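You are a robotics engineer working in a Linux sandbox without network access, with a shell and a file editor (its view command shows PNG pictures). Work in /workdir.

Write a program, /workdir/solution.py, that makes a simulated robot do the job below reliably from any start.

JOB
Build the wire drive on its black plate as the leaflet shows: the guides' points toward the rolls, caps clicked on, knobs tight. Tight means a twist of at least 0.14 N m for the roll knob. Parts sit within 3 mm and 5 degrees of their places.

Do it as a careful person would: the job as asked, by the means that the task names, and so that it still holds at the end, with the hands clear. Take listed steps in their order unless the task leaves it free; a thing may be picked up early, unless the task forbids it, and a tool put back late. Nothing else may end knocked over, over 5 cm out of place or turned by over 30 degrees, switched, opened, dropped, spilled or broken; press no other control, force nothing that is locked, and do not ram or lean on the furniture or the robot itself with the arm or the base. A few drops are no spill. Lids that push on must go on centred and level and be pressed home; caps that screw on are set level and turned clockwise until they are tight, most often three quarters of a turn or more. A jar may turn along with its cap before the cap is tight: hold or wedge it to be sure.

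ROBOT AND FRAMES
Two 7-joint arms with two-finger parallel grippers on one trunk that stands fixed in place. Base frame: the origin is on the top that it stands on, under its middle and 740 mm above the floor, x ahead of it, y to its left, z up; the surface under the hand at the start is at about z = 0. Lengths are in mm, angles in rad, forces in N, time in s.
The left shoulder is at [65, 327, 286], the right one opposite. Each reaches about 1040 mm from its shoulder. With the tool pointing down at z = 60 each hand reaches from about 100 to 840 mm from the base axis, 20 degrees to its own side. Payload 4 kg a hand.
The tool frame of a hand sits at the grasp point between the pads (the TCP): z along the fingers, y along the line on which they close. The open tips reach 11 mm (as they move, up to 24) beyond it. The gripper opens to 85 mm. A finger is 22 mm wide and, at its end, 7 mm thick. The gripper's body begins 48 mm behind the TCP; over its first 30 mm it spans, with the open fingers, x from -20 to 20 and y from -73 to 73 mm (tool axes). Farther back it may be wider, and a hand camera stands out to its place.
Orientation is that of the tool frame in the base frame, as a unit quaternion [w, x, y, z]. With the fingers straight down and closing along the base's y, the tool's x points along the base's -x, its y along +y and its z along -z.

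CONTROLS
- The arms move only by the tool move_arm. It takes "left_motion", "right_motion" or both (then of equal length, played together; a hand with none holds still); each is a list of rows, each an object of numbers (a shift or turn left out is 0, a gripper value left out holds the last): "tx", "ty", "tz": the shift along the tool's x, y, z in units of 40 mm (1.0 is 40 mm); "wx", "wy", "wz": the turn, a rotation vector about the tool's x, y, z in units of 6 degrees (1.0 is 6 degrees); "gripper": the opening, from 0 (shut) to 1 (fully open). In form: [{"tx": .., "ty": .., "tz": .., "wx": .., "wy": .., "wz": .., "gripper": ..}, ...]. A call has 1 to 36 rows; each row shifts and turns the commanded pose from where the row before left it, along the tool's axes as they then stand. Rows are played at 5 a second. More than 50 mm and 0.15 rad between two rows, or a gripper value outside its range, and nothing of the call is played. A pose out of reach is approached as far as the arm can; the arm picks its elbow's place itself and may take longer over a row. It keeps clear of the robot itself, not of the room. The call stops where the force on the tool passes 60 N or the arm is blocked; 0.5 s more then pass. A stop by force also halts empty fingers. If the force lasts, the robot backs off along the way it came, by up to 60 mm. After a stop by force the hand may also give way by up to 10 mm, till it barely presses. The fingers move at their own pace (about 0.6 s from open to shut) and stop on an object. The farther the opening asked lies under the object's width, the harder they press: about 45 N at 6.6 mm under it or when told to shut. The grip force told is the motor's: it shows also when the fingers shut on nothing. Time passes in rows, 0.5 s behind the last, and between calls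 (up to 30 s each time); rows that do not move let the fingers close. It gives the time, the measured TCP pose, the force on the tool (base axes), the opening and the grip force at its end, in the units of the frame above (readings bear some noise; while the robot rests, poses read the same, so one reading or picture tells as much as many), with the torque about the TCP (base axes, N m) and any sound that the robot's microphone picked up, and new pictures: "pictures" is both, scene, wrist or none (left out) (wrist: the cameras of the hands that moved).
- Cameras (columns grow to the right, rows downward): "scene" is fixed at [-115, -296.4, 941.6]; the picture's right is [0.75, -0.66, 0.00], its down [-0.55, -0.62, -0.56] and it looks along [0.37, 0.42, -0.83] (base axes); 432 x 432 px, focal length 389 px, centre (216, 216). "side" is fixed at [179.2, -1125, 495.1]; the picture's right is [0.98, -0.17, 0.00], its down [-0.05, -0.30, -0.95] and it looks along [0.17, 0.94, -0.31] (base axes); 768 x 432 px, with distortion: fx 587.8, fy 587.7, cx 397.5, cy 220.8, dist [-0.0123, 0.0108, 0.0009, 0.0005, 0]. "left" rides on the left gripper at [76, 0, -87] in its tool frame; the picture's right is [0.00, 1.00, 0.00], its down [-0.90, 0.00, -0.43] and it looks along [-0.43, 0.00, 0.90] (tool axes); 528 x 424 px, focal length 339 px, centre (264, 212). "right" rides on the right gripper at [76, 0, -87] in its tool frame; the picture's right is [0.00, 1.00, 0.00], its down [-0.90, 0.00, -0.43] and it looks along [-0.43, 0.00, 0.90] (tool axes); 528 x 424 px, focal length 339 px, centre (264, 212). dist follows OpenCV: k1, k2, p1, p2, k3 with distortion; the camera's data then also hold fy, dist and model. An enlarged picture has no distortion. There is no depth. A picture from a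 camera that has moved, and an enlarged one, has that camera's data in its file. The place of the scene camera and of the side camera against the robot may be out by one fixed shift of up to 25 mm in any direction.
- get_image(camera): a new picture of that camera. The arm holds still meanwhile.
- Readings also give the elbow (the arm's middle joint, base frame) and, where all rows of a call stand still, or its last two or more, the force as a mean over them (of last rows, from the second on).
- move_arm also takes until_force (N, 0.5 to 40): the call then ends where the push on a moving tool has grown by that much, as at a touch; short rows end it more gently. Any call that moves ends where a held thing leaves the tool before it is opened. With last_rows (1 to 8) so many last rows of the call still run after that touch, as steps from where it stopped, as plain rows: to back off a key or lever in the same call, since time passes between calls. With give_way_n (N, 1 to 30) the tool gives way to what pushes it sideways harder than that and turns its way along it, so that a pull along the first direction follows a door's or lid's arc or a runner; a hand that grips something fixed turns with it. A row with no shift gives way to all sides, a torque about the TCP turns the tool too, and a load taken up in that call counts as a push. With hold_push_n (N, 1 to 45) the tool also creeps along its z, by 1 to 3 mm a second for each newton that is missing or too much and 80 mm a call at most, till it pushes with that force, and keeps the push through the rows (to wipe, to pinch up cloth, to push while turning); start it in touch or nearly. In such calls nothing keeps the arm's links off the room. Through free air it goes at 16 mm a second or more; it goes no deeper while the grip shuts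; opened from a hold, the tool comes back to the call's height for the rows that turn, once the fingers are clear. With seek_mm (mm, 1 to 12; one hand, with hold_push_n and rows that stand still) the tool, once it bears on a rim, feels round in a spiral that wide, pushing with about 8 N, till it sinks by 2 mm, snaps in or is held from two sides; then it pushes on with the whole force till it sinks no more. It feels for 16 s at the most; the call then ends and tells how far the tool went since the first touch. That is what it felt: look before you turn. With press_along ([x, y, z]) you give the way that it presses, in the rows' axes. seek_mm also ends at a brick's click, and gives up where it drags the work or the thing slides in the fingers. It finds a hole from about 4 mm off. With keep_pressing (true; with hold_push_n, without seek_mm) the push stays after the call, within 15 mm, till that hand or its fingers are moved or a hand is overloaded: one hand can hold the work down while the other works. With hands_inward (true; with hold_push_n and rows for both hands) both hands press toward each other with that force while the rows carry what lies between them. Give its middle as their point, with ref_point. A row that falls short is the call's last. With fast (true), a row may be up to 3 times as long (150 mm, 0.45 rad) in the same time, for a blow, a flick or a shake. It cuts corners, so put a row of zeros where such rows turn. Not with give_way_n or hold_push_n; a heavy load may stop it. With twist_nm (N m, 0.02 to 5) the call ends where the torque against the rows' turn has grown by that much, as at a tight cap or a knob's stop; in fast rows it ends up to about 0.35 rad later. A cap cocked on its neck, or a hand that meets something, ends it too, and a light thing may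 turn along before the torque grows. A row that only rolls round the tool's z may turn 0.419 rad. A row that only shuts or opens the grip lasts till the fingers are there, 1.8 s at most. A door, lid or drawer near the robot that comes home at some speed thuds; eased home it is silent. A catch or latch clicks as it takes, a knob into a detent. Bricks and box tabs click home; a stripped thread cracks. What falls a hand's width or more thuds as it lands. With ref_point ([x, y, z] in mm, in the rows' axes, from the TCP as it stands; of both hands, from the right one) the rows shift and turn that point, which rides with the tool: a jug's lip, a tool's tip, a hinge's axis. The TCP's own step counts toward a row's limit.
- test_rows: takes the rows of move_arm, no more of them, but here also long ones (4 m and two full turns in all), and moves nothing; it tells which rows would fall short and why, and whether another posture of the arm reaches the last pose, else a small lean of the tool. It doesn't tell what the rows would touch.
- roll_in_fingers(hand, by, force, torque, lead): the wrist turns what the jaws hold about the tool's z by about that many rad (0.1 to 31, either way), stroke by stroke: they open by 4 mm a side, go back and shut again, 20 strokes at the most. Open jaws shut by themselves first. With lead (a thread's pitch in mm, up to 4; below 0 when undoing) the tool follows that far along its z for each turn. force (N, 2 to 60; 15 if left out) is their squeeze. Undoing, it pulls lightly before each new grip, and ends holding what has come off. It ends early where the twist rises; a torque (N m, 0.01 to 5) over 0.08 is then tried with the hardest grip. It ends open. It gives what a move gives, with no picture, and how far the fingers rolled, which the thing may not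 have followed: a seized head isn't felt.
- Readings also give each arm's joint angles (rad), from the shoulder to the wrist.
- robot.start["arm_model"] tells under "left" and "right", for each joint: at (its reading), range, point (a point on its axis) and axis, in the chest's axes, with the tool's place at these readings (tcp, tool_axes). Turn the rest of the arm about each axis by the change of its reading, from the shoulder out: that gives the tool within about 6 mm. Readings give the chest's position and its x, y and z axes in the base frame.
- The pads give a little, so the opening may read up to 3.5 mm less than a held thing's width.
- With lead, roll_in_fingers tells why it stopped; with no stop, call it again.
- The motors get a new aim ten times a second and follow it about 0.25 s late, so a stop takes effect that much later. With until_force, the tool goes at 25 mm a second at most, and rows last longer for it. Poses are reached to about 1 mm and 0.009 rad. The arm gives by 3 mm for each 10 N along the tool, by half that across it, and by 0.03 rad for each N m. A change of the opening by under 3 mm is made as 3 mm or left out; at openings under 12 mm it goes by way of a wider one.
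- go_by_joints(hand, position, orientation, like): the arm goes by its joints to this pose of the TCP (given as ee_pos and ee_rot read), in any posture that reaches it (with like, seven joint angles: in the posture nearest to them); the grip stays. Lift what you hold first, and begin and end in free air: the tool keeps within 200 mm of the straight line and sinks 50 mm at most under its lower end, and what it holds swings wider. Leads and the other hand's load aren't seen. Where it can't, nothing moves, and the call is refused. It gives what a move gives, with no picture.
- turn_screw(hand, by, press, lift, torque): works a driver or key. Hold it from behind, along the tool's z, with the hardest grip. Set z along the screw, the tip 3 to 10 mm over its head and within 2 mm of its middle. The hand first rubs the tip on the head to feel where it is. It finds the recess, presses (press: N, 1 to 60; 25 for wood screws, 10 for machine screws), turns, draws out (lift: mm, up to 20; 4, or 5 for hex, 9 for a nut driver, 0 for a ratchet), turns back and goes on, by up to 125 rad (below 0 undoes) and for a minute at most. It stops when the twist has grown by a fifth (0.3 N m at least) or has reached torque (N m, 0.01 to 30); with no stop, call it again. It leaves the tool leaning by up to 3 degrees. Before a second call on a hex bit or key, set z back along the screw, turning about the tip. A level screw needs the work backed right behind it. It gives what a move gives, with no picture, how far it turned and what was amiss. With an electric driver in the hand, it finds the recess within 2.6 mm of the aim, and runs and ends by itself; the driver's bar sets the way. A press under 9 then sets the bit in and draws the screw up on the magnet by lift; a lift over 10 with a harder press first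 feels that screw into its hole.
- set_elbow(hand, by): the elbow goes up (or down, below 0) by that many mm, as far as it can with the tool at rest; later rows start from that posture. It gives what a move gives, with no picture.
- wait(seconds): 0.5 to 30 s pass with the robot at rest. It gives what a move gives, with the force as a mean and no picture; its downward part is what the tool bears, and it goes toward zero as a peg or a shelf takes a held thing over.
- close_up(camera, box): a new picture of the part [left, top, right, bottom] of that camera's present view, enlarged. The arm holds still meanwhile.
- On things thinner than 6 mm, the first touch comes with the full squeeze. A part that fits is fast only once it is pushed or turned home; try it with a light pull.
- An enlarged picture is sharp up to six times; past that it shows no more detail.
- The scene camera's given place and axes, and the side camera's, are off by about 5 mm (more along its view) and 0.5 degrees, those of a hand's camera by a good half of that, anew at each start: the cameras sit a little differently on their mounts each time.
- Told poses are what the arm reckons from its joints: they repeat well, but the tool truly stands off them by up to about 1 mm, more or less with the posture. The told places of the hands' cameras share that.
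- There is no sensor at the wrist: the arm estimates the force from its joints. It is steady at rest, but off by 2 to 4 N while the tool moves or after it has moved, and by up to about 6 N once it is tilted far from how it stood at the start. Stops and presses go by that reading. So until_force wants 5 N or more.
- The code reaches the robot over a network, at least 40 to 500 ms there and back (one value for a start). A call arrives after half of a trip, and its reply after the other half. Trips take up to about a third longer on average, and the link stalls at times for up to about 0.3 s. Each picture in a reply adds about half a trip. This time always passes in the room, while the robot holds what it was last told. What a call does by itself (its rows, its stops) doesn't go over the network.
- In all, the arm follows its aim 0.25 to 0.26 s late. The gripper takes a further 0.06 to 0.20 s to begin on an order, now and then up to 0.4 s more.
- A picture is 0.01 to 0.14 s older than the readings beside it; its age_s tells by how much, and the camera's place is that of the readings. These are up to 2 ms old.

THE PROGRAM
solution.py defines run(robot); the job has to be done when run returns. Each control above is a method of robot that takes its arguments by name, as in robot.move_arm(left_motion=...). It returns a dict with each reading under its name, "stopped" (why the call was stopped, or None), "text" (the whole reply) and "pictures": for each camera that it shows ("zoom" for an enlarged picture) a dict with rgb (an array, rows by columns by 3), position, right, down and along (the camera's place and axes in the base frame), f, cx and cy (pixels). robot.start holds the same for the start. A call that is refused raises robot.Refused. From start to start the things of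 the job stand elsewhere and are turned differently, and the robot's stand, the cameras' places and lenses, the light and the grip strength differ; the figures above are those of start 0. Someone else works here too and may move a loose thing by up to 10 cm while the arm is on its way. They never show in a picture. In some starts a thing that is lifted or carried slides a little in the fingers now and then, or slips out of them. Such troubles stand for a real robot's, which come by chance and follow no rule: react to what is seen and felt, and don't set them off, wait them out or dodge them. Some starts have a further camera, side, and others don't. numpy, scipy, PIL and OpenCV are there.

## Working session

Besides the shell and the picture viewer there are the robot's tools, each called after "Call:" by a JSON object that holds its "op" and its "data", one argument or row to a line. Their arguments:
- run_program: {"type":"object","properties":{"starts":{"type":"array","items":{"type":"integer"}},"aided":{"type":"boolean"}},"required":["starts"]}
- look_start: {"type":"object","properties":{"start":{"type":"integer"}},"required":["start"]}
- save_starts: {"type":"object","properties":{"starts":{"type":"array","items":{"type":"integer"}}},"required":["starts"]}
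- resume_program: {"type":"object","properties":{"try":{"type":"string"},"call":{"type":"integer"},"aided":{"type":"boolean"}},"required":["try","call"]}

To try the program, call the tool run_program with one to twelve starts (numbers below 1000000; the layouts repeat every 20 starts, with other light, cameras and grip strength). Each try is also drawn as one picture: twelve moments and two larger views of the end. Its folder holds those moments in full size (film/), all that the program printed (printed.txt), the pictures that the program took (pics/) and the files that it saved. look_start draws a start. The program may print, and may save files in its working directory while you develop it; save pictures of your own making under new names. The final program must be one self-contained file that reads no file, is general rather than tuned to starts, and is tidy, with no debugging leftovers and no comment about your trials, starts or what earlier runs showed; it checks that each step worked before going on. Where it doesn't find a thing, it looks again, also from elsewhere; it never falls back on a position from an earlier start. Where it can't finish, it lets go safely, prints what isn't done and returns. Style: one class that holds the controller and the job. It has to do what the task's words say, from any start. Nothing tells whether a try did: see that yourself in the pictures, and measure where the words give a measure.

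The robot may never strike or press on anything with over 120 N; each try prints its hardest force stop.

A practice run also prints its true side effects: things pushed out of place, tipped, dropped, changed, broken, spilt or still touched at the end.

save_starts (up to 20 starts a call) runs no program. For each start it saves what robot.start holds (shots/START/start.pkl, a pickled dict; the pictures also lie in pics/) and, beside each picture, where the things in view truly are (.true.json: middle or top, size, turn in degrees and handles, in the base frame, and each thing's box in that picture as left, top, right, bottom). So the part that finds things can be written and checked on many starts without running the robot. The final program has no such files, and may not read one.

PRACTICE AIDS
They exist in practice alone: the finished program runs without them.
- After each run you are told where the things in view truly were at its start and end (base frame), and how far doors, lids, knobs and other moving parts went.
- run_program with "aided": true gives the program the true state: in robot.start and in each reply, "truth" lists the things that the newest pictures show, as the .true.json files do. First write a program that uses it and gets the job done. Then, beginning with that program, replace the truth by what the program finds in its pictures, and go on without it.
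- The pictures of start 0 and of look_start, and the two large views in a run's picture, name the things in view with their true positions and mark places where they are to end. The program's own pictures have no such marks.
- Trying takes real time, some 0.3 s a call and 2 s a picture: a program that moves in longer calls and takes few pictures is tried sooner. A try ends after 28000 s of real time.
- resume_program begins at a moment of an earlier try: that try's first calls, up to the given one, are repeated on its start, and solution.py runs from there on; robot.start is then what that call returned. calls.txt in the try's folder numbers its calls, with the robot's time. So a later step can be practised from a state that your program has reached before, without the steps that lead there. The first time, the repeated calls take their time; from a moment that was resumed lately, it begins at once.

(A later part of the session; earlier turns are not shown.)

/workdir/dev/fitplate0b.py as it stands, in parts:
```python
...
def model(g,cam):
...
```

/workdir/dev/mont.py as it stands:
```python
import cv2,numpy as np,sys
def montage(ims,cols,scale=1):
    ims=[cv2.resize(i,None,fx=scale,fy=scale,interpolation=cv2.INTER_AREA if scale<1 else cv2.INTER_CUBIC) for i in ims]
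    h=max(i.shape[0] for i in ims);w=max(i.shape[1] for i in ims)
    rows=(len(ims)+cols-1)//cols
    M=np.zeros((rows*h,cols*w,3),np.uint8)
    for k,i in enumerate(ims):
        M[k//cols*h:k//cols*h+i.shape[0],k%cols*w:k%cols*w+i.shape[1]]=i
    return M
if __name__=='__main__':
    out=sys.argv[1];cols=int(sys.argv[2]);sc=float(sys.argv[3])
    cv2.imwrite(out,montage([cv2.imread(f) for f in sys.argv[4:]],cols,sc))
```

```bash
mkdir -p /workdir/src; cd /workdir; cat > src/a_head.py <<'E'
"""Builds the wire drive on its plate, in the order of the leaflet.

The hand cameras find the plate, the leaflet and the loose parts. Each part is
looked at closely, gripped, measured again in the fingers above its place and
pushed home. Lengths are in mm and angles in degrees unless noted.
"""
import itertools
from collections import namedtuple
from types import SimpleNamespace

import cv2
import numpy as np
from scipy import ndimage
from scipy.spatial.transform import Rotation

# ------------------------------------------------------------------ the kit

# body: the upright cylinders (radius, top) that make up a part's outline;
# reach: the radius it takes up on the table; width: what the fingers close on
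# (for a guide, across its flat sides); tips: the fingertips' height over its foot.
Kind = namedtuple("Kind", "colour body reach width tips")
KINDS = {
    "drive gear": Kind("brass", ((26.5, 10), (10, 24)), 27, 20, 12.5),
    "roll gear": Kind("grey", ((20.5, 10), (10, 24)), 21, 20, 12.5),
    "plain roll": Kind("orange", ((20, 13),), 20, 40, 3.5),
    "grooved roll": Kind("green", ((20, 13),), 20, 40, 3.5),
    "inlet guide": Kind("blue", ((10, 42),), 26, 16, 27),
    "middle guide": Kind("grey", ((7.7, 42),), 20, 12, 27),
    "outlet guide": Kind("red", ((10, 42),), 26, 16, 27),
    "cap": Kind("yellow", ((13.5, 15),), 14, 27, 4),
    "knob": Kind("grey", ((14, 3), (12.5, 28)), 14, 25, 17),
}

# The plate's frame: origin in the middle of its top, x along the arrow, y toward
# the motor. A place gives the part's foot when it is home, the height at which
# it first meets the plate, and for a guide the way that its point faces.
Place = namedtuple("Place", "name kind x y z entry facing")
PLATE_TOP = 50.0
FRONT, BACK, WIRE, SHAFT = -2.45, 38.5, 18.0, -33.8
PLACES = (
    Place("drive gear", "drive gear", 0, SHAFT, 0, 33, 0),
    Place("front left gear", "roll gear", -35, FRONT, 0, 36, 0),
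    Place("front right gear", "roll gear", 35, FRONT, 0, 36, 0),
    Place("back left gear", "roll gear", -35, BACK, 0, 33, 0),
    Place("back right gear", "roll gear", 35, BACK, 0, 33, 0),
    Place("left plain roll", "plain roll", -35, BACK, 10, 33, 0),
    Place("right plain roll", "plain roll", 35, BACK, 10, 33, 0),
    Place("left grooved roll", "grooved roll", -35, FRONT, 10, 36, 0),
    Place("right grooved roll", "grooved roll", 35, FRONT, 10, 36, 0),
    Place("inlet guide", "inlet guide", -74.9, WIRE, 0, 14, 0),
    Place("middle guide", "middle guide", 0, WIRE, 0, 14, 0),
    Place("outlet guide", "outlet guide", 74.9, WIRE, 0, 14, 180),
    Place("left cap", "cap", -35, BACK, 24, 33, 0),
    Place("right cap", "cap", 35, BACK, 24, 33, 0),
    Place("drive gear's cap", "cap", 0, SHAFT, 24, 33, 0),
    Place("left knob", "knob", -35, FRONT, 24, 36, 0),
    Place("right knob", "knob", 35, FRONT, 24, 36, 0),
)
ARROW = ((80.1, -51.9), (65.75, -45.75), (65.75, -50.35), (39.9, -50.35),
         (39.9, -53.45), (65.75, -53.45), (65.75, -58.05))
LEAFLET = (210.0, 139.0, 266.0)  # half its width; how far back and up its top edge is

# ---------------------------------------------------------------- the robot

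SIDES = {"left": 1, "right": -1}
SHOULDER = {hand: np.array([60.0, 330.0 * side, 285.7]) for hand, side in SIDES.items()}
UPPER_ARM, FOREARM, WRIST_TO_TCP = 420.8, 314.3, 309.5
CAMERA_AT, CAMERA_PITCH = np.array([76.4, 0.0, -86.8]), 25.45
UP = np.array([0.0, 0.0, 1.0])

# A hand's pose: the TCP, the turn about the vertical (unwrapped, so that it tells
# the wrist's winding) and the lean about the line on which the fingers close.
Pose = namedtuple("Pose", "at yaw lean")


def turned(axis, degrees):
    c, s = np.cos(np.radians(degrees)), np.sin(np.radians(degrees))
    return np.array({"x": [[1, 0, 0], [0, c, -s], [0, s, c]],
                     "y": [[c, 0, s], [0, 1, 0], [-s, 0, c]],
                     "z": [[c, -s, 0], [s, c, 0], [0, 0, 1]]}[axis], float)


def tool_axes(yaw, lean):
    return turned("z", yaw) @ turned("y", lean + 180)


def wrapped(degrees, period=360):
    return (degrees + period / 2) % period - period / 2


def heading(vector):
    return np.degrees(np.arctan2(vector[1], vector[0]))


def unit(vectors):
    return vectors / (np.linalg.norm(vectors, axis=-1, keepdims=True) + 1e-12)


def tip_reach(opening):
    """How far the fingertips stand beyond the TCP."""
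    return 24.0 - 13.0 * ((opening - 10.0) / 75.0) ** 2


def finger_balls(opening, side):
    """Balls (x, y, z, radius) that fill one finger, in the tool's frame."""
    y, z = opening / 2, tip_reach(opening)
    balls = [(x, y + 3.8, z - d, 3.8) for x in (-7.2, 0, 7.2) for d in (3.8, 12, 22, 33)]
    balls += [(x, y + 8, z - d, 5.5) for x in (-3, 3) for d in (12, 22, 32)]
    balls += [(0, y + 16, z - 52, 18), (0, 53, -66, 20), (0, 20, -70, 22)]
    return np.array(balls, float) * [1, side, 1, 1]


def hand_balls(opening):
    """Balls that fill the whole hand with its cameras, up to the wrist."""
    body = [(0, 0, z, 46) for z in range(-120, -340, -40)]
    body += [(84, 0, -102, 26), (55, 0, -116, 18), (-44, 0, -116, 30),
             (58, -28, -164, 28), (58, 28, -164, 28)]
    return np.vstack([finger_balls(opening, 1), finger_balls(opening, -1), body])

E
cat > src/b_vision.py <<'E'

# ---------------------------------------------------------------- pictures

def project(view, points):
    local = (np.asarray(points, float) - view.origin) @ view.axes
    return view.centre + view.f * local[..., :2] / np.maximum(local[..., 2:], 1.0)


def cast(view, pixels, height):
    """Where the rays through these pixels meet the level plane at this height."""
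    flat = (np.asarray(pixels, float) - view.centre) / view.f
    rays = np.concatenate([flat, np.ones(flat.shape[:-1] + (1,))], -1) @ view.axes.T
    return view.origin + rays * (height - view.origin[2]) / np.minimum(rays[..., 2:], -0.05)


def remounted(view, mount):
    """The view with its camera shifted (mm) and turned (rad) in its own axes."""
    return SimpleNamespace(**{**vars(view), "origin": view.origin + view.axes @ mount[:3],
                              "axes": view.axes @ Rotation.from_rotvec(mount[3:]).as_matrix()})


def lookup(image, pixels):
    """The image's values at these pixels, zero outside of it."""
    u, v = np.floor(pixels[..., 0]).astype(int), np.floor(pixels[..., 1]).astype(int)
    inside = (u >= 0) & (u < image.shape[1]) & (v >= 0) & (v < image.shape[0])
    values = image[np.where(inside, v, 0), np.where(inside, u, 0)]
    return values * (inside if image.ndim == 2 else inside[..., None])


def shadow_of(view, *solids):
    """Mask of the pixels that convex solids, given by their corners, cover."""
    mask = np.zeros(view.rgb.shape[:2], np.uint8)
    for corners in solids:
        if ((corners - view.origin) @ view.axes[:, 2]).max() > 10:
            pixels = np.clip(project(view, corners) - 0.5, -3e4, 3e4)
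            cv2.fillConvexPoly(mask, cv2.convexHull(np.round(pixels * 8).astype(np.int32)), 1, shift=3)
    return mask > 0


def grown(mask, pixels):
    size = 2 * max(1, int(round(pixels))) + 1
    return cv2.dilate(mask.astype(np.uint8), cv2.getStructuringElement(cv2.MORPH_ELLIPSE, (size, size))) > 0


def box_corners(low, high):
    return np.array(list(itertools.product(*zip(low, high))), float)


def cylinder_corners(foot, radius, top):
    angles = np.linspace(0, 2 * np.pi, 16, endpoint=False)
    return foot + np.array([(radius * np.cos(a), radius * np.sin(a), z) for a in angles for z in (0, top)])


def colour_masks(view):
    """Sorts the pixels by colour, against the table top's colour in this very picture."""
    log = np.log(cv2.GaussianBlur(view.rgb.astype(np.float32), (0, 0), 0.7) + 8)
    warm, tan, light = log[..., 0] - log[..., 1], log[..., 1] - log[..., 2], log.mean(2)
    table = (tan > 0.16) & (tan < 0.6) & (warm > -0.03) & (warm < 0.33) & (light > 4.1)
    if table.sum() < 500:
        table = np.ones_like(table)
    for spread in (0.15, 0.08):
        near = np.hypot(warm - np.median(warm[table]), tan - np.median(tan[table])) < spread
        table = table & near if (table & near).any() else table
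    warm, tan, light = (x - np.median(x[table]) for x in (warm, tan, light))
    masks = {
        "table": (np.hypot(warm, tan) < 0.12) & (light > -0.85),
        "green": (warm < -0.45) & (tan > -0.15),
        "blue": (warm < -0.28) & (tan < -0.55),
        "red": (warm > 0.4) & (tan < 0.1),
        "orange": (warm > 0.3) & (tan > 0.15),
        "yellow": (abs(warm) < 0.25) & (tan > 0.62) & (light > -0.8),
        "brass": (abs(warm) < 0.25) & (tan > 0.12) & (tan < 0.85),
        "grey": ((tan < -0.1) | (light < -0.85)) & (warm > -0.3) & (warm < 0.15) & (tan > -0.6) & (tan < 0.15),
    }
    return SimpleNamespace(light=light, **masks)


def loose_parts(view):
    """The parts that stand on the table in a view: (kind, foot, score) for each."""
    colours, found = view.colours, []
    for colour in sorted({kind.colour for kind in KINDS.values()}):
        mask = getattr(colours, colour) & ~view.hidden
        solid = ndimage.binary_fill_holes(cv2.morphologyEx(mask.astype(np.uint8), cv2.MORPH_CLOSE, np.ones((3, 3))))
        solid = cv2.morphologyEx(solid.astype(np.uint8), cv2.MORPH_OPEN, np.ones((3, 3)))
        count, labels, stats, centres = cv2.connectedComponentsWithStats(solid, connectivity=4)
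        for label, name in itertools.product(range(1, count), KINDS):
            kind = KINDS[name]
            if kind.colour != colour or stats[label, cv2.CC_STAT_AREA] < 30:
                continue
            foot = cast(view, centres[label] + 0.5, 0.4 * kind.body[-1][1]) * [1, 1, 0]
            scale = view.f / ((foot - view.origin) @ view.axes[:, 2])
            steep = view.origin[2] > 0.75 * np.linalg.norm((foot - view.origin)[:2])
            if not steep or not 90 < stats[label, cv2.CC_STAT_AREA] / scale ** 2 < 4500:
                continue
            for _ in range(2):
                outline = shadow_of(view, *(cylinder_corners(foot, *c) for c in kind.body))
                seen = outline & ~view.hidden
                if seen.any():
                    middle = np.argwhere(seen).mean(0)[::-1]
                    foot = foot + cast(view, centres[label], 0) - cast(view, middle, 0)
            rim = grown(outline, 9 * scale) & ~grown(outline, 3 * scale) & ~view.hidden
            if seen.sum() < 0.6 * outline.sum() or rim.sum() < 20:
                continue
            blob = labels == label
            overlap = (blob & seen).sum() / (blob | seen).sum()
            around = (colours.table | (colours.brass if "guide" in name else False))[rim].mean()
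            light = np.median(colours.light[blob & seen]) if (blob & seen).any() else 0.0
            shade = {"knob": light < -0.7, "roll gear": light > -1.25, "middle guide": light > -0.5}.get(name, True)
            if overlap > 0.55 and around > 0.6 and shade and mask[seen].mean() > 0.4:
                found.append((name, foot, overlap * around * seen.sum() / outline.sum()))
    best = []
    for candidate in sorted(found, key=lambda c: -c[2]):
        if all(np.linalg.norm(candidate[1] - other[1]) > 18 for other in best):
            best.append(candidate)
    return best


def find_plate(views):
    """The plate's rough pose (x, y, yaw) from its dark top and white arrow, or None."""
    step = 2.0
    xs, ys = np.arange(40, 720, step), np.arange(-480, 480, step)
    grid = np.stack([*np.meshgrid(xs, ys), np.full((len(ys), len(xs)), PLATE_TOP)], -1)
    dark, seen, light = (np.zeros(grid.shape[:2], np.float32) for _ in range(3))
    for view in views:
        pixels, free = project(view, grid), ~view.fingers
        dark += lookup(view.colours.grey & (view.colours.light < -0.25) & free, pixels)
        light += lookup(view.colours.light * free, pixels)
        seen += lookup(free, pixels)
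    evidence, light = (2 * dark - seen) / np.maximum(seen, 1), light / np.maximum(seen, 1)
    local = np.stack(np.meshgrid(*[np.arange(-75, 76) * step] * 2), -1)
    best = (0.0, None)
    for yaw in range(0, 180, 2):
        outside = (abs(local @ turned("z", yaw)[:2, :2]) - [100, 70]).max(-1)
        inner, rim = outside < 0, (outside > 0) & (outside < 22)
        match = cv2.filter2D(evidence, -1, (inner / inner.sum() - rim / rim.sum()).astype(np.float32))
        row, column = np.unravel_index(match.argmax(), match.shape)
        if match[row, column] > best[0]:
            best = (match[row, column], (xs[column], ys[row], yaw))
    if best[0] < 0.7:
        return None
    x, y, yaw = best[1]
    light = ndimage.maximum_filter(light, 5)
    arrow = np.array([(u, ARROW[0][1]) for u in range(44, 76, 2)])

    def arrow_light(angle):
        return lookup(light, (arrow @ turned("z", angle)[:2, :2].T + [x - xs[0], y - ys[0]]) / step + 0.5).mean()

    return np.array([x, y, wrapped(max((yaw, yaw + 180), key=arrow_light))])


def find_leaflet(views, plate):
    """The pose (x, y, yaw) of the middle of the leaflet's lower edge, in the plate's manner."""
    half, back, top = LEAFLET
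    slope = np.array([0, back, top]) / np.hypot(back, top)
    paper = [(u, 0, 0) + slope * s for u in np.linspace(4 - half, half - 4, 30) for s in (3, 6)]
    paper += [(u * (half - 4), 0, 0) + slope * s for u in (-1, 1) for s in range(15, 200, 15)]
    table = [(u, -v, 0) for u in np.linspace(-half, half, 30) for v in (4, 9)]
    table += [(u * (half + 6), 0, 0) + slope * s for u in (-1, 1) for s in range(0, 50, 4)]
    maps = []
    for view in views:
        white = view.colours.grey & (view.colours.light > -0.3)
        contrast = (white.astype(np.float32) - view.colours.table) * ~view.fingers
        maps.append(cv2.GaussianBlur(contrast, (0, 0), 1.5))
    points, signs = np.array(paper + table), np.r_[np.ones(len(paper)), -np.ones(len(table))]
    best = np.array([*(plate[:2] + turned("z", plate[2])[:2, 1] * 165), plate[2]])
    for steps, counts in (((7, 14, 2.5), (11, 7, 6)), ((2, 3, 0.6), (4, 5, 4))):
        shifts = np.array(list(itertools.product(*(np.arange(-n, n + 1) * s for s, n in zip(steps[:2], counts)))))
        options = []
        for yaw in best[2] + np.arange(-counts[2], counts[2] + 1) * steps[2]:
            placed = points @ turned("z", yaw).T + np.c_[best[:2] + shifts, np.zeros(len(shifts))][:, None]
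            score = sum(lookup(m, project(view, placed)) @ signs for m, view in zip(maps, views))
            options.append((score.max(), *(best[:2] + shifts[score.argmax()]), yaw))
        best = np.array(max(options)[1:])
    return best


# ------------------------------------------------- fitting edges to pictures
# An edge model takes the camera's place in the thing's own frame and gives
# points on the edges that show from there, with the edges' directions.

def line(start, end, count, trim=0.12):
    start, end = np.array(start, float), np.array(end, float)
    points = start + np.linspace(trim, 1 - trim, count)[:, None] * (end - start)
    return points, np.tile(unit(end - start), (count, 1))


def polygon(corners, z, counts, trim=0.12):
    ends = zip(corners, [*corners[1:], corners[0]], itertools.cycle(counts))
    return [line((*a, z), (*b, z), count, trim) for a, b, count in ends]


def arc(radius, z, count, middle=0.0, span=360.0):
    angles = np.radians(middle + span * ((np.arange(count) + 0.5) / count - 0.5))
    c, s, zero = np.cos(angles), np.sin(angles), np.zeros(count)
    return np.c_[radius * c, radius * s, zero + z], np.c_[-s, c, zero]


def rounded(edge, radius, eye):
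    """The outline of a rod of this radius round an edge that runs anticlockwise."""
    points, directions = edge
    return points + radius * unit(np.cross(directions, eye - points)), directions


def flanks(radius, low, high, eye, count):
    """The two straight sides of an upright cylinder."""
    spread = np.degrees(np.arccos(min(1.0, radius / max(np.linalg.norm(eye[:2]), 1e-6))))
    feet = [turned("z", heading(eye) + side * spread)[:, 0] * radius for side in (-1, 1)]
    return [line(foot + low * UP, foot + high * UP, count) for foot in feet]


def plate_edges(eye):
    edges = polygon(ARROW, 0.3, (6, 2, 10, 2, 10, 2, 6), 0.25)
    corners = [(95.9, -65.9), (95.9, 65.9), (-95.9, 65.9), (-95.9, -65.9)]
    for points, directions in polygon(corners, -3.8, (22, 30), 0.04):
        facing = np.cross(directions[0], UP) @ (eye - points[0]) > 0
        edges.append(rounded((points - facing * 4.55 * UP, directions), 4.1, eye))
    return edges


def guide_edges(name, eye):
    a, b = KINDS[name].width / 2 + 0.8, KINDS[name].width / 2 - 0.2
    corners = [(a, -b), (a, b), (-a, b), (-a, -b)]
    edges = polygon(corners, 41.8, (12,))
    facing = [eye[0] > a, eye[1] > b, eye[0] < -a, eye[1] < -b]
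    for k, corner in enumerate(corners):
        if facing[k] != facing[k - 1]:
            edges.append(line((*corner, 24), (*corner, 42), 8))
            edges.append(line((*corner, 0), (*corner, 12), 4))
    return edges


def part_edges(name, eye):
    near = heading(eye)
    if name == "drive gear":
        square = [(6.25, -6.25), (6.25, 6.25), (-6.25, 6.25), (-6.25, -6.25)]
        return polygon(square, 24, (14,)) + [arc(9.7, 23.7, 30)] + flanks(10, 12, 23, eye, 6)
    if name == "roll gear":
        return [arc(6.4, 23.8, 50), arc(9.75, 23.75, 40)] + flanks(10, 12, 23, eye, 6)
    if name.endswith("roll"):
        return [arc(19.75, 12.75, 60), arc(10.8, 12.75, 40), arc(19.8, 0.2, 20, near, 120)]
    if name == "cap":
        return [rounded(arc(11.3, 12.8, 44, near + 180, 190), 2.2, eye), arc(13.4, 0.1, 36, near, 150)]
    if name == "knob":
        return [arc(3.3, 27.8, 30), arc(12.1, 27.7, 50), arc(13.9, 0.1, 26, near, 140)]
    return guide_edges(name, eye)


def pose_axes(pose):
    """The axes of a thing's pose (x, y, z, yaw, tilt about x, tilt about y)."""
    return turned("x", pose[4]) @ turned("y", pose[5]) @ turned("z", pose[3])


def edge_points(view, model, pose):
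    edges = model((view.origin - pose[:3]) @ pose_axes(pose))
    return tuple(np.vstack(column) for column in zip(*edges))


def traced(view, edges, pose):
    """The pixels of a thing's edge points, and the edges' normals there."""
    axes = pose_axes(pose)
    pixels = project(view, edges[0] @ axes.T + pose[:3])
    along = unit(project(view, (edges[0] + 0.1 * edges[1]) @ axes.T + pose[:3]) - pixels)
    return pixels, np.c_[-along[:, 1], along[:, 0]]


def scale_at(view, point):
    """Pixels for each mm at this point."""
    return view.f / ((point[:3] - view.origin) @ view.axes[:, 2])


def smoothed(view, pixels):
    return cv2.GaussianBlur(np.log(view.rgb.astype(np.float32) + 14), (0, 0), max(pixels, 0.7))


def nearest_edges(image, pixels, normals, reach):
    """How far along each normal the clearest edge lies, and how clear it is."""
    offsets = np.linspace(-reach, reach, 41)
    samples = (pixels[:, None] + normals[:, None] * offsets[:, None] - 0.5).astype(np.float32)
    profile = cv2.remap(image, samples[..., 0], samples[..., 1], cv2.INTER_LINEAR, borderMode=cv2.BORDER_REPLICATE)
    gap = int(np.clip(round(10 / reach), 1, 5))
    slope = np.linalg.norm(profile[:, 2 * gap:] - profile[:, :-2 * gap], axis=2) / (gap * reach / 10)
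    offsets = offsets[gap:-gap]
    peak = (slope * np.exp(-0.5 * (offsets / reach) ** 2)).argmax(1)
    height = slope[np.arange(len(peak)), peak]
    crest = np.maximum(slope - 0.8 * height[:, None], 0) * (abs(offsets - offsets[peak, None]) < 0.4 * reach)
    inside = ((pixels > 3) & (pixels < np.array(image.shape[1::-1]) - 3)).all(1)
    height = height * inside * (peak > 0) * (peak < len(offsets) - 1)
    return (crest * offsets).sum(1) / (crest.sum(1) + 1e-9), height


def fit_edges(views, model, guess, spread, reaches, blur):
    """Fits a thing's pose to its edges in the views.

    guess and spread hold the pose's six numbers and may go on with six for the
    camera's mount; a spread of zero holds a number fixed. Gives the numbers and the
    share of the edge points in sight that the pictures bear out.
    """
    guess, spread = (np.r_[x, np.zeros(12 - len(x))] for x in (guess, spread))
    free, state = np.flatnonzero(spread), guess.copy()
    images = [smoothed(view, blur * scale_at(view, guess)) for view in views]

    def misfit(numbers, matches):
        return np.concatenate([((traced(remounted(view, numbers[6:]), edges, numbers)[0] - found) * normals).sum(1)
                               / scale for view, edges, found, normals, scale in matches])

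    for reach in reaches:
        matches, weights, in_sight = [], [], 0
        for view, image in zip(views, images):
            seen_from, scale = remounted(view, state[6:]), scale_at(view, state)
            edges = edge_points(seen_from, model, state)
            pixels, normals = traced(seen_from, edges, state)
            offsets, clear = nearest_edges(image, pixels, normals, max(reach * scale, 2.0))
            visible = lookup(~view.fingers, pixels)
            in_sight += visible.sum()
            clear = clear * max(1.0, blur * scale) * visible
            matches.append((view, edges, pixels + normals * offsets[:, None], normals, scale))
            weights.append(np.where(clear > 0.025, clear / (clear + 0.05), 0))
        weights, noise = np.concatenate(weights), reach / 4
        for _ in range(3):
            errors = misfit(state, matches)
            slopes = np.stack([(misfit(state + np.eye(12)[k] * spread[k] * 1e-3, matches) - errors) * 1e3
                               for k in free], 1)
            trust = weights / (1 + (errors / noise) ** 2) / (4 * noise) ** 2
            pull = slopes.T @ (trust * errors) + (state - guess)[free] / spread[free]
            state[free] -= spread[free] * np.linalg.solve(slopes.T * trust @ slopes + np.eye(len(free)), pull)
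    borne_out = (abs(misfit(state, matches)) < 0.45) & (weights > 0)
    return state, borne_out.sum() / max(in_sight, 0.3 * len(weights))


def search_edges(view, model, guess, reach, yaws):
    """The level shift, within reach, and the yaw that lay a thing's edges best on the picture."""
    scale = scale_at(view, guess)
    image = smoothed(view, 0.45 * scale)
    dx, dy = (cv2.Sobel(image, -1, *order) * scale / 8 for order in ((1, 0), (0, 1)))
    tensor = np.stack([(dx * dx).sum(2), (dx * dy).sum(2), (dy * dy).sum(2)], -1)
    steps = np.arange(-reach, reach + 0.1, 0.6)
    shifts = np.array([(x, y, 0) for x in steps for y in steps])
    best = (-1.0, guess)
    for yaw in yaws:
        pose = np.r_[guess[:3], yaw, guess[4:]]
        edges = edge_points(view, model, pose)
        normals = traced(view, edges, pose)[1]
        values = lookup(tensor, project(view, edges[0] @ pose_axes(pose).T + pose[:3] + shifts[:, None]))
        across = np.maximum((values * np.c_[normals[:, 0] ** 2, 2 * normals.prod(1), normals[:, 1] ** 2]).sum(-1), 0)
        along = np.maximum(values[..., 0] + values[..., 2] - across, 0)
        strength = np.maximum(np.sqrt(across) - np.sqrt(along), 0)
        scores = (strength / (strength + 0.15)).mean(1)
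        if scores.max() > best[0]:
            best = (scores.max(), pose + np.r_[shifts[scores.argmax()], 0, 0, 0])
    return best[1]

E
cat > dev/vis.py <<'E'
import sys,pickle,json,time; sys.path.insert(0,'/workdir/dev')
exec(open('/workdir/src/a_head.py').read()+open('/workdir/src/b_vision.py').read())
from mont import montage
np.set_printoptions(suppress=True,precision=2,linewidth=170)
NAME={'plain feed roll':'plain roll','grooved feed roll':'grooved roll','inlet wire guide':'inlet guide','middle wire guide':'middle guide','outlet wire guide':'outlet guide','axle cap':'cap','roll knob':'knob','drive gear':'drive gear','roll gear':'roll gear'}
def load(f): return pickle.load(open(f,'rb'))
def mk(p,opening=85):
    U,_,V=np.linalg.svd(np.array([p['right'],p['down'],p['along']],float).T)
    v=SimpleNamespace(rgb=p['rgb'],origin=np.array(p['position'],float),axes=U@V,f=p['f'],centre=np.array([p['cx'],p['cy']]))
    cam=turned('y',-CAMERA_PITCH)@turned('z',90); R=v.axes@cam.T; at=v.origin-R@CAMERA_AT
    sol=[]
    for s in(1,-1):
        y,z=opening/2,tip_reach(opening)
        for lo,hi in(((-13,y-2,z-40),(13,y+10,z+2)),((-16,y,z-60),(16,y+20,z-6)),((-20,y-8,-60),(22,y+40,z-38))):
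            sol.append((box_corners(lo,hi)*[1,s,1])@R.T+at)
    v.fingers=shadow_of(v,*sol); v.colours=colour_masks(v); v.hidden=v.fingers.copy()
    return v
def paint(v):
    o=np.zeros_like(v.rgb)
    for k,c in dict(table=(90,110,130),brass=(0,120,180),grey=(200,200,200),green=(0,255,0),blue=(255,0,0),red=(0,0,255),orange=(0,128,255),yellow=(0,255,255)).items(): o[getattr(v.colours,k)]=c
    o[v.hidden]//=2
    return o
def truth(s): return [(NAME[t['name']],np.array([*t['centre'][:2],0.]),t['yaw']) for t in json.load(open(f'/workdir/shots/{s%20}/pics/000_scene.true.json'))['things']]
E
cat > /tmp/t.py <<'E'
exec(open('dev/vis.py').read())
V=[mk(p) for p in load('runs/009_start19/survey.pkl')]
t=time.time();pl=find_plate(V);print(pl,time.time()-t)
t=time.time();print(find_leaflet(V,pl),time.time()-t)
for h,vs in(('l',V[2:4]),('r',V[6:8])):
    t=time.time();print(fit_edges(vs,plate_edges,[*pl[:2],50,pl[2],0,0,0,0,0,0,0,0],[10,10,.3,5,0,0,3,3,3,.01,.01,.01],(8,5,3,2,1.2),.2),time.time()-t)
ims=[]
for s,vs in [(19,V)]+[(s,[mk(load(f'shots/{s}/start.pkl')['pictures'][h]) for h in SIDES]) for s in range(20)]:
    T=truth(s);out=[]
    for v in vs:
        D=loose_parts(v)
        for n,f,sc in D:
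            d,k=min((np.linalg.norm(f-x[1]),x[0]) for x in T)
            if (d>8 or k!=n) and not(n=='cap' and d>30): out.append(f'FP {n} {f[:2].round()} {sc:.2f} d{d:.0f} {k}')
        for n,f,_ in T:
            u=project(v,f+[0,0,10])
            if (u>25).all() and (u<[503,400]).all() and not lookup(grown(v.fingers,20),u) and v.origin[2]>.8*np.linalg.norm((f-v.origin)[:2]) and not any(np.linalg.norm(f-x[1])<15 for x in D): out.append(f'miss {n} {u.round()}')
        ims+=[v.rgb[...,::-1],paint(v)]
    print(s,out)
cv2.imwrite('dev/m1.png',montage([ims[i] for i in (2,3,4,5,16,17,24,25,32,33,40,41,52,53,80,81)],4,.8))
E
python3 /tmp/t.py
```

```text
[ 274. -110.  -90.] 0.9527344703674316
[ 460.  -124.   -88.1] 0.2869150638580322
(array([ 277.59, -108.89,   50.  ,  -89.74,    0.  ,    0.  ,    0.32,   -0.09,   -0.18,   -0.01,   -0.  ,   -0.01]), np.float64(0.7704081632653061)) 0.04399251937866211
(array([ 274.15, -111.46,   49.98,  -90.08,    0.  ,    0.  ,   -0.01,   -0.13,   -1.93,    0.  ,    0.  ,    0.  ]), np.float64(0.7870370370370371)) 0.04067039489746094
19 ['FP knob [344.  71.] 0.66 d10 roll gear', 'FP middle guide [129.  10.] 0.57 d4 inlet guide', 'FP roll gear [ 86. 337.] 0.36 d150 outlet guide', 'FP middle guide [131.  80.] 0.47 d12 roll gear', 'miss inlet guide [467. 218.]', 'miss cap [490.  53.]', 'FP middle guide [126.   9.] 0.58 d7 inlet guide', 'FP roll gear [  86. -336.] 0.54 d84 knob', 'miss inlet guide [ 60. 204.]']
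0 []
1 ['FP inlet guide [437.  80.] 0.47 d25 knob', 'miss knob [382. 193.]']
2 []
3 ['FP middle guide [471. 521.] 0.71 d10 middle guide', 'FP roll gear [756. 679.] 0.52 d306 outlet guide']
4 ['miss outlet guide [148. 160.]']
5 []
6 []
7 ['FP outlet guide [408.  64.] 0.68 d8 outlet guide', 'FP roll gear [670. 643.] 0.37 d386 roll gear', 'miss outlet guide [482. 106.]']
8 ['FP cap [516.  33.] 0.71 d8 cap', 'miss knob [127. 153.]', 'miss roll gear [442. 176.]', 'miss middle guide [489.  57.]', 'miss knob [369. 200.]']
9 []
10 ['miss roll gear [200. 115.]', 'miss roll gear [461. 110.]']
11 ['miss roll gear [122. 188.]', 'miss roll gear [437. 177.]']
12 ['miss inlet guide [460. 209.]', 'miss roll gear [468. 173.]']
13 ['miss inlet guide [180. 109.]']
14 ['FP inlet guide [377. 343.] 0.51 d20 inlet guide', 'miss inlet guide [497.  42.]', 'FP roll gear [ 706. -641.] 0.61 d337 cap']
15 ['miss inlet guide [209. 108.]']
16 []
17 []
18 ['FP knob [392. 351.] 0.65 d7 roll gear', 'miss grooved roll [ 61. 158.]', 'miss inlet guide [237. 126.]', 'miss grooved roll [412. 168.]']
19 []
```

View /workdir/dev/m1.png

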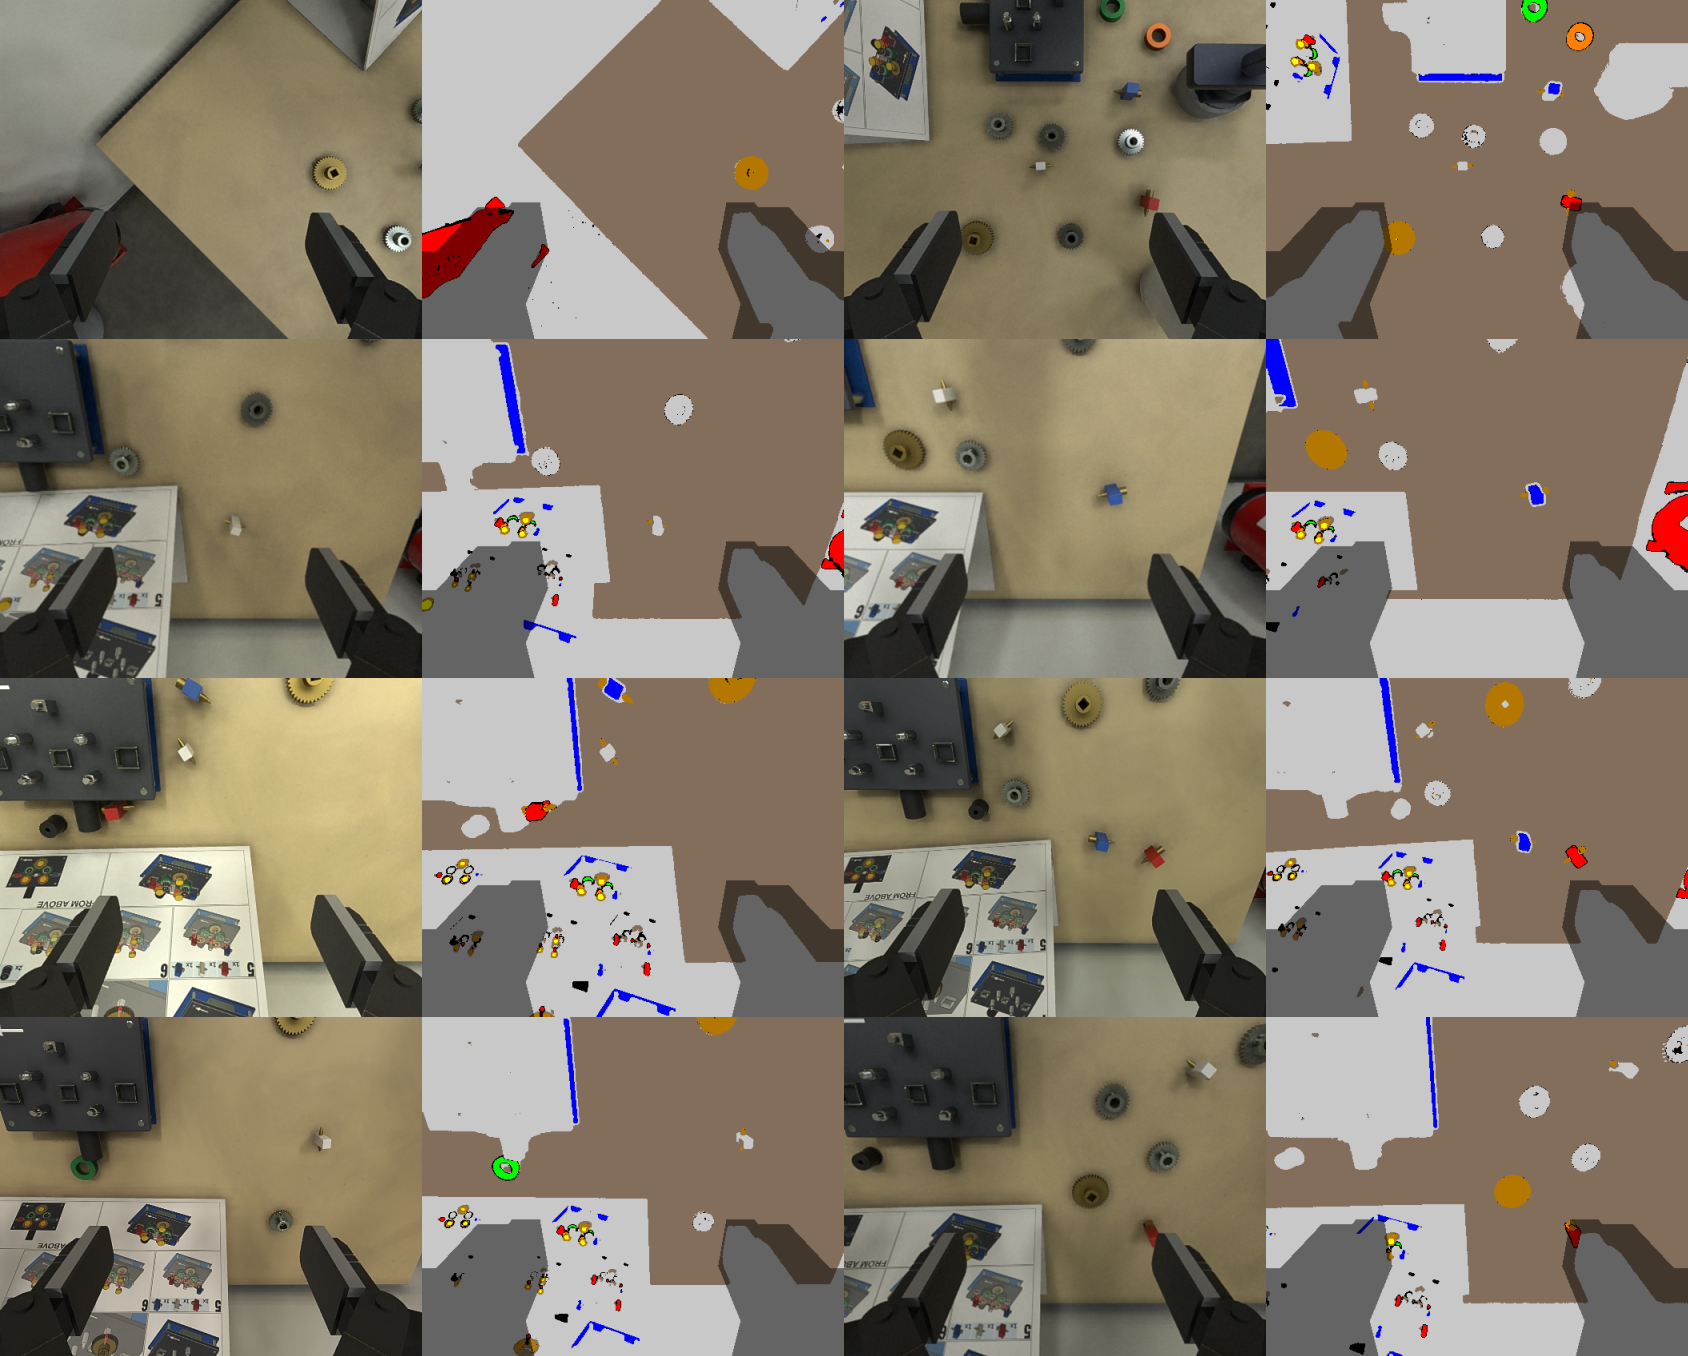

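```bash
cd /workdir; ls; ls src dev runs; wc -l src/*; cat src/a_head.py
```

```text
dev
pics
runs
shots
solution.py
src
start0
dev:
base.py
fitplate0.py
fitplate0b.py
fitplate1.py
geo.py
m1.png
m2.png
mont.py
overlay.py
p0.npz
p1.npz
p1_0.npz
p1_1.npz
p1_2.npz
p1_3.npz
vis.py

runs:
002_start0
003_start0
004_start0
005_start0
006_start0
007_start0
008_start19
009_start19

src:
a_head.py
b_vision.py
  119 src/a_head.py
  351 src/b_vision.py
  470 total
"""Builds the wire drive on its plate, in the order of the leaflet.

The hand cameras find the plate, the leaflet and the loose parts. Each part is
looked at closely, gripped, measured again in the fingers above its place and
pushed home. Lengths are in mm and angles in degrees unless noted.
"""
import itertools
from collections import namedtuple
from types import SimpleNamespace

import cv2
import numpy as np
from scipy import ndimage
from scipy.spatial.transform import Rotation

# ------------------------------------------------------------------ the kit

# body: the upright cylinders (radius, top) that make up a part's outline;
# reach: the radius it takes up on the table; width: what the fingers close on
# (for a guide, across its flat sides); tips: the fingertips' height over its foot.
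Kind = namedtuple("Kind", "colour body reach width tips")
KINDS = {
    "drive gear": Kind("brass", ((26.5, 10), (10, 24)), 27, 20, 12.5),
    "roll gear": Kind("grey", ((20.5, 10), (10, 24)), 21, 20, 12.5),
    "plain roll": Kind("orange", ((20, 13),), 20, 40, 3.5),
    "grooved roll": Kind("green", ((20, 13),), 20, 40, 3.5),
    "inlet guide": Kind("blue", ((10, 42),), 26, 16, 27),
    "middle guide": Kind("grey", ((7.7, 42),), 20, 12, 27),
    "outlet guide": Kind("red", ((10, 42),), 26, 16, 27),
    "cap": Kind("yellow", ((13.5, 15),), 14, 27, 4),
    "knob": Kind("grey", ((14, 3), (12.5, 28)), 14, 25, 17),
}

# The plate's frame: origin in the middle of its top, x along the arrow, y toward
# the motor. A place gives the part's foot when it is home, the height at which
# it first meets the plate, and for a guide the way that its point faces.
Place = namedtuple("Place", "name kind x y z entry facing")
PLATE_TOP = 50.0
FRONT, BACK, WIRE, SHAFT = -2.45, 38.5, 18.0, -33.8
PLACES = (
    Place("drive gear", "drive gear", 0, SHAFT, 0, 33, 0),
    Place("front left gear", "roll gear", -35, FRONT, 0, 36, 0),
    Place("front right gear", "roll gear", 35, FRONT, 0, 36, 0),
    Place("back left gear", "roll gear", -35, BACK, 0, 33, 0),
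    Place("back right gear", "roll gear", 35, BACK, 0, 33, 0),
    Place("left plain roll", "plain roll", -35, BACK, 10, 33, 0),
    Place("right plain roll", "plain roll", 35, BACK, 10, 33, 0),
    Place("left grooved roll", "grooved roll", -35, FRONT, 10, 36, 0),
    Place("right grooved roll", "grooved roll", 35, FRONT, 10, 36, 0),
    Place("inlet guide", "inlet guide", -74.9, WIRE, 0, 14, 0),
    Place("middle guide", "middle guide", 0, WIRE, 0, 14, 0),
    Place("outlet guide", "outlet guide", 74.9, WIRE, 0, 14, 180),
    Place("left cap", "cap", -35, BACK, 24, 33, 0),
    Place("right cap", "cap", 35, BACK, 24, 33, 0),
    Place("drive gear's cap", "cap", 0, SHAFT, 24, 33, 0),
    Place("left knob", "knob", -35, FRONT, 24, 36, 0),
    Place("right knob", "knob", 35, FRONT, 24, 36, 0),
)
ARROW = ((80.1, -51.9), (65.75, -45.75), (65.75, -50.35), (39.9, -50.35),
         (39.9, -53.45), (65.75, -53.45), (65.75, -58.05))
LEAFLET = (210.0, 139.0, 266.0)  # half its width; how far back and up its top edge is

# ---------------------------------------------------------------- the robot

SIDES = {"left": 1, "right": -1}
SHOULDER = {hand: np.array([60.0, 330.0 * side, 285.7]) for hand, side in SIDES.items()}
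UPPER_ARM, FOREARM, WRIST_TO_TCP = 420.8, 314.3, 309.5
CAMERA_AT, CAMERA_PITCH = np.array([76.4, 0.0, -86.8]), 25.45
UP = np.array([0.0, 0.0, 1.0])

# A hand's pose: the TCP, the turn about the vertical (unwrapped, so that it tells
# the wrist's winding) and the lean about the line on which the fingers close.
Pose = namedtuple("Pose", "at yaw lean")


def turned(axis, degrees):
    c, s = np.cos(np.radians(degrees)), np.sin(np.radians(degrees))
    return np.array({"x": [[1, 0, 0], [0, c, -s], [0, s, c]],
                     "y": [[c, 0, s], [0, 1, 0], [-s, 0, c]],
                     "z": [[c, -s, 0], [s, c, 0], [0, 0, 1]]}[axis], float)


def tool_axes(yaw, lean):
    return turned("z", yaw) @ turned("y", lean + 180)


def wrapped(degrees, period=360):
    return (degrees + period / 2) % period - period / 2


def heading(vector):
    return np.degrees(np.arctan2(vector[1], vector[0]))


def unit(vectors):
    return vectors / (np.linalg.norm(vectors, axis=-1, keepdims=True) + 1e-12)


def tip_reach(opening):
    """How far the fingertips stand beyond the TCP."""
    return 24.0 - 13.0 * ((opening - 10.0) / 75.0) ** 2


def finger_balls(opening, side):
    """Balls (x, y, z, radius) that fill one finger, in the tool's frame."""
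    y, z = opening / 2, tip_reach(opening)
    balls = [(x, y + 3.8, z - d, 3.8) for x in (-7.2, 0, 7.2) for d in (3.8, 12, 22, 33)]
    balls += [(x, y + 8, z - d, 5.5) for x in (-3, 3) for d in (12, 22, 32)]
    balls += [(0, y + 16, z - 52, 18), (0, 53, -66, 20), (0, 20, -70, 22)]
    return np.array(balls, float) * [1, side, 1, 1]


def hand_balls(opening):
    """Balls that fill the whole hand with its cameras, up to the wrist."""
    body = [(0, 0, z, 46) for z in range(-120, -340, -40)]
    body += [(84, 0, -102, 26), (55, 0, -116, 18), (-44, 0, -116, 30),
             (58, -28, -164, 28), (58, 28, -164, 28)]
    return np.vstack([finger_balls(opening, 1), finger_balls(opening, -1), body])
```

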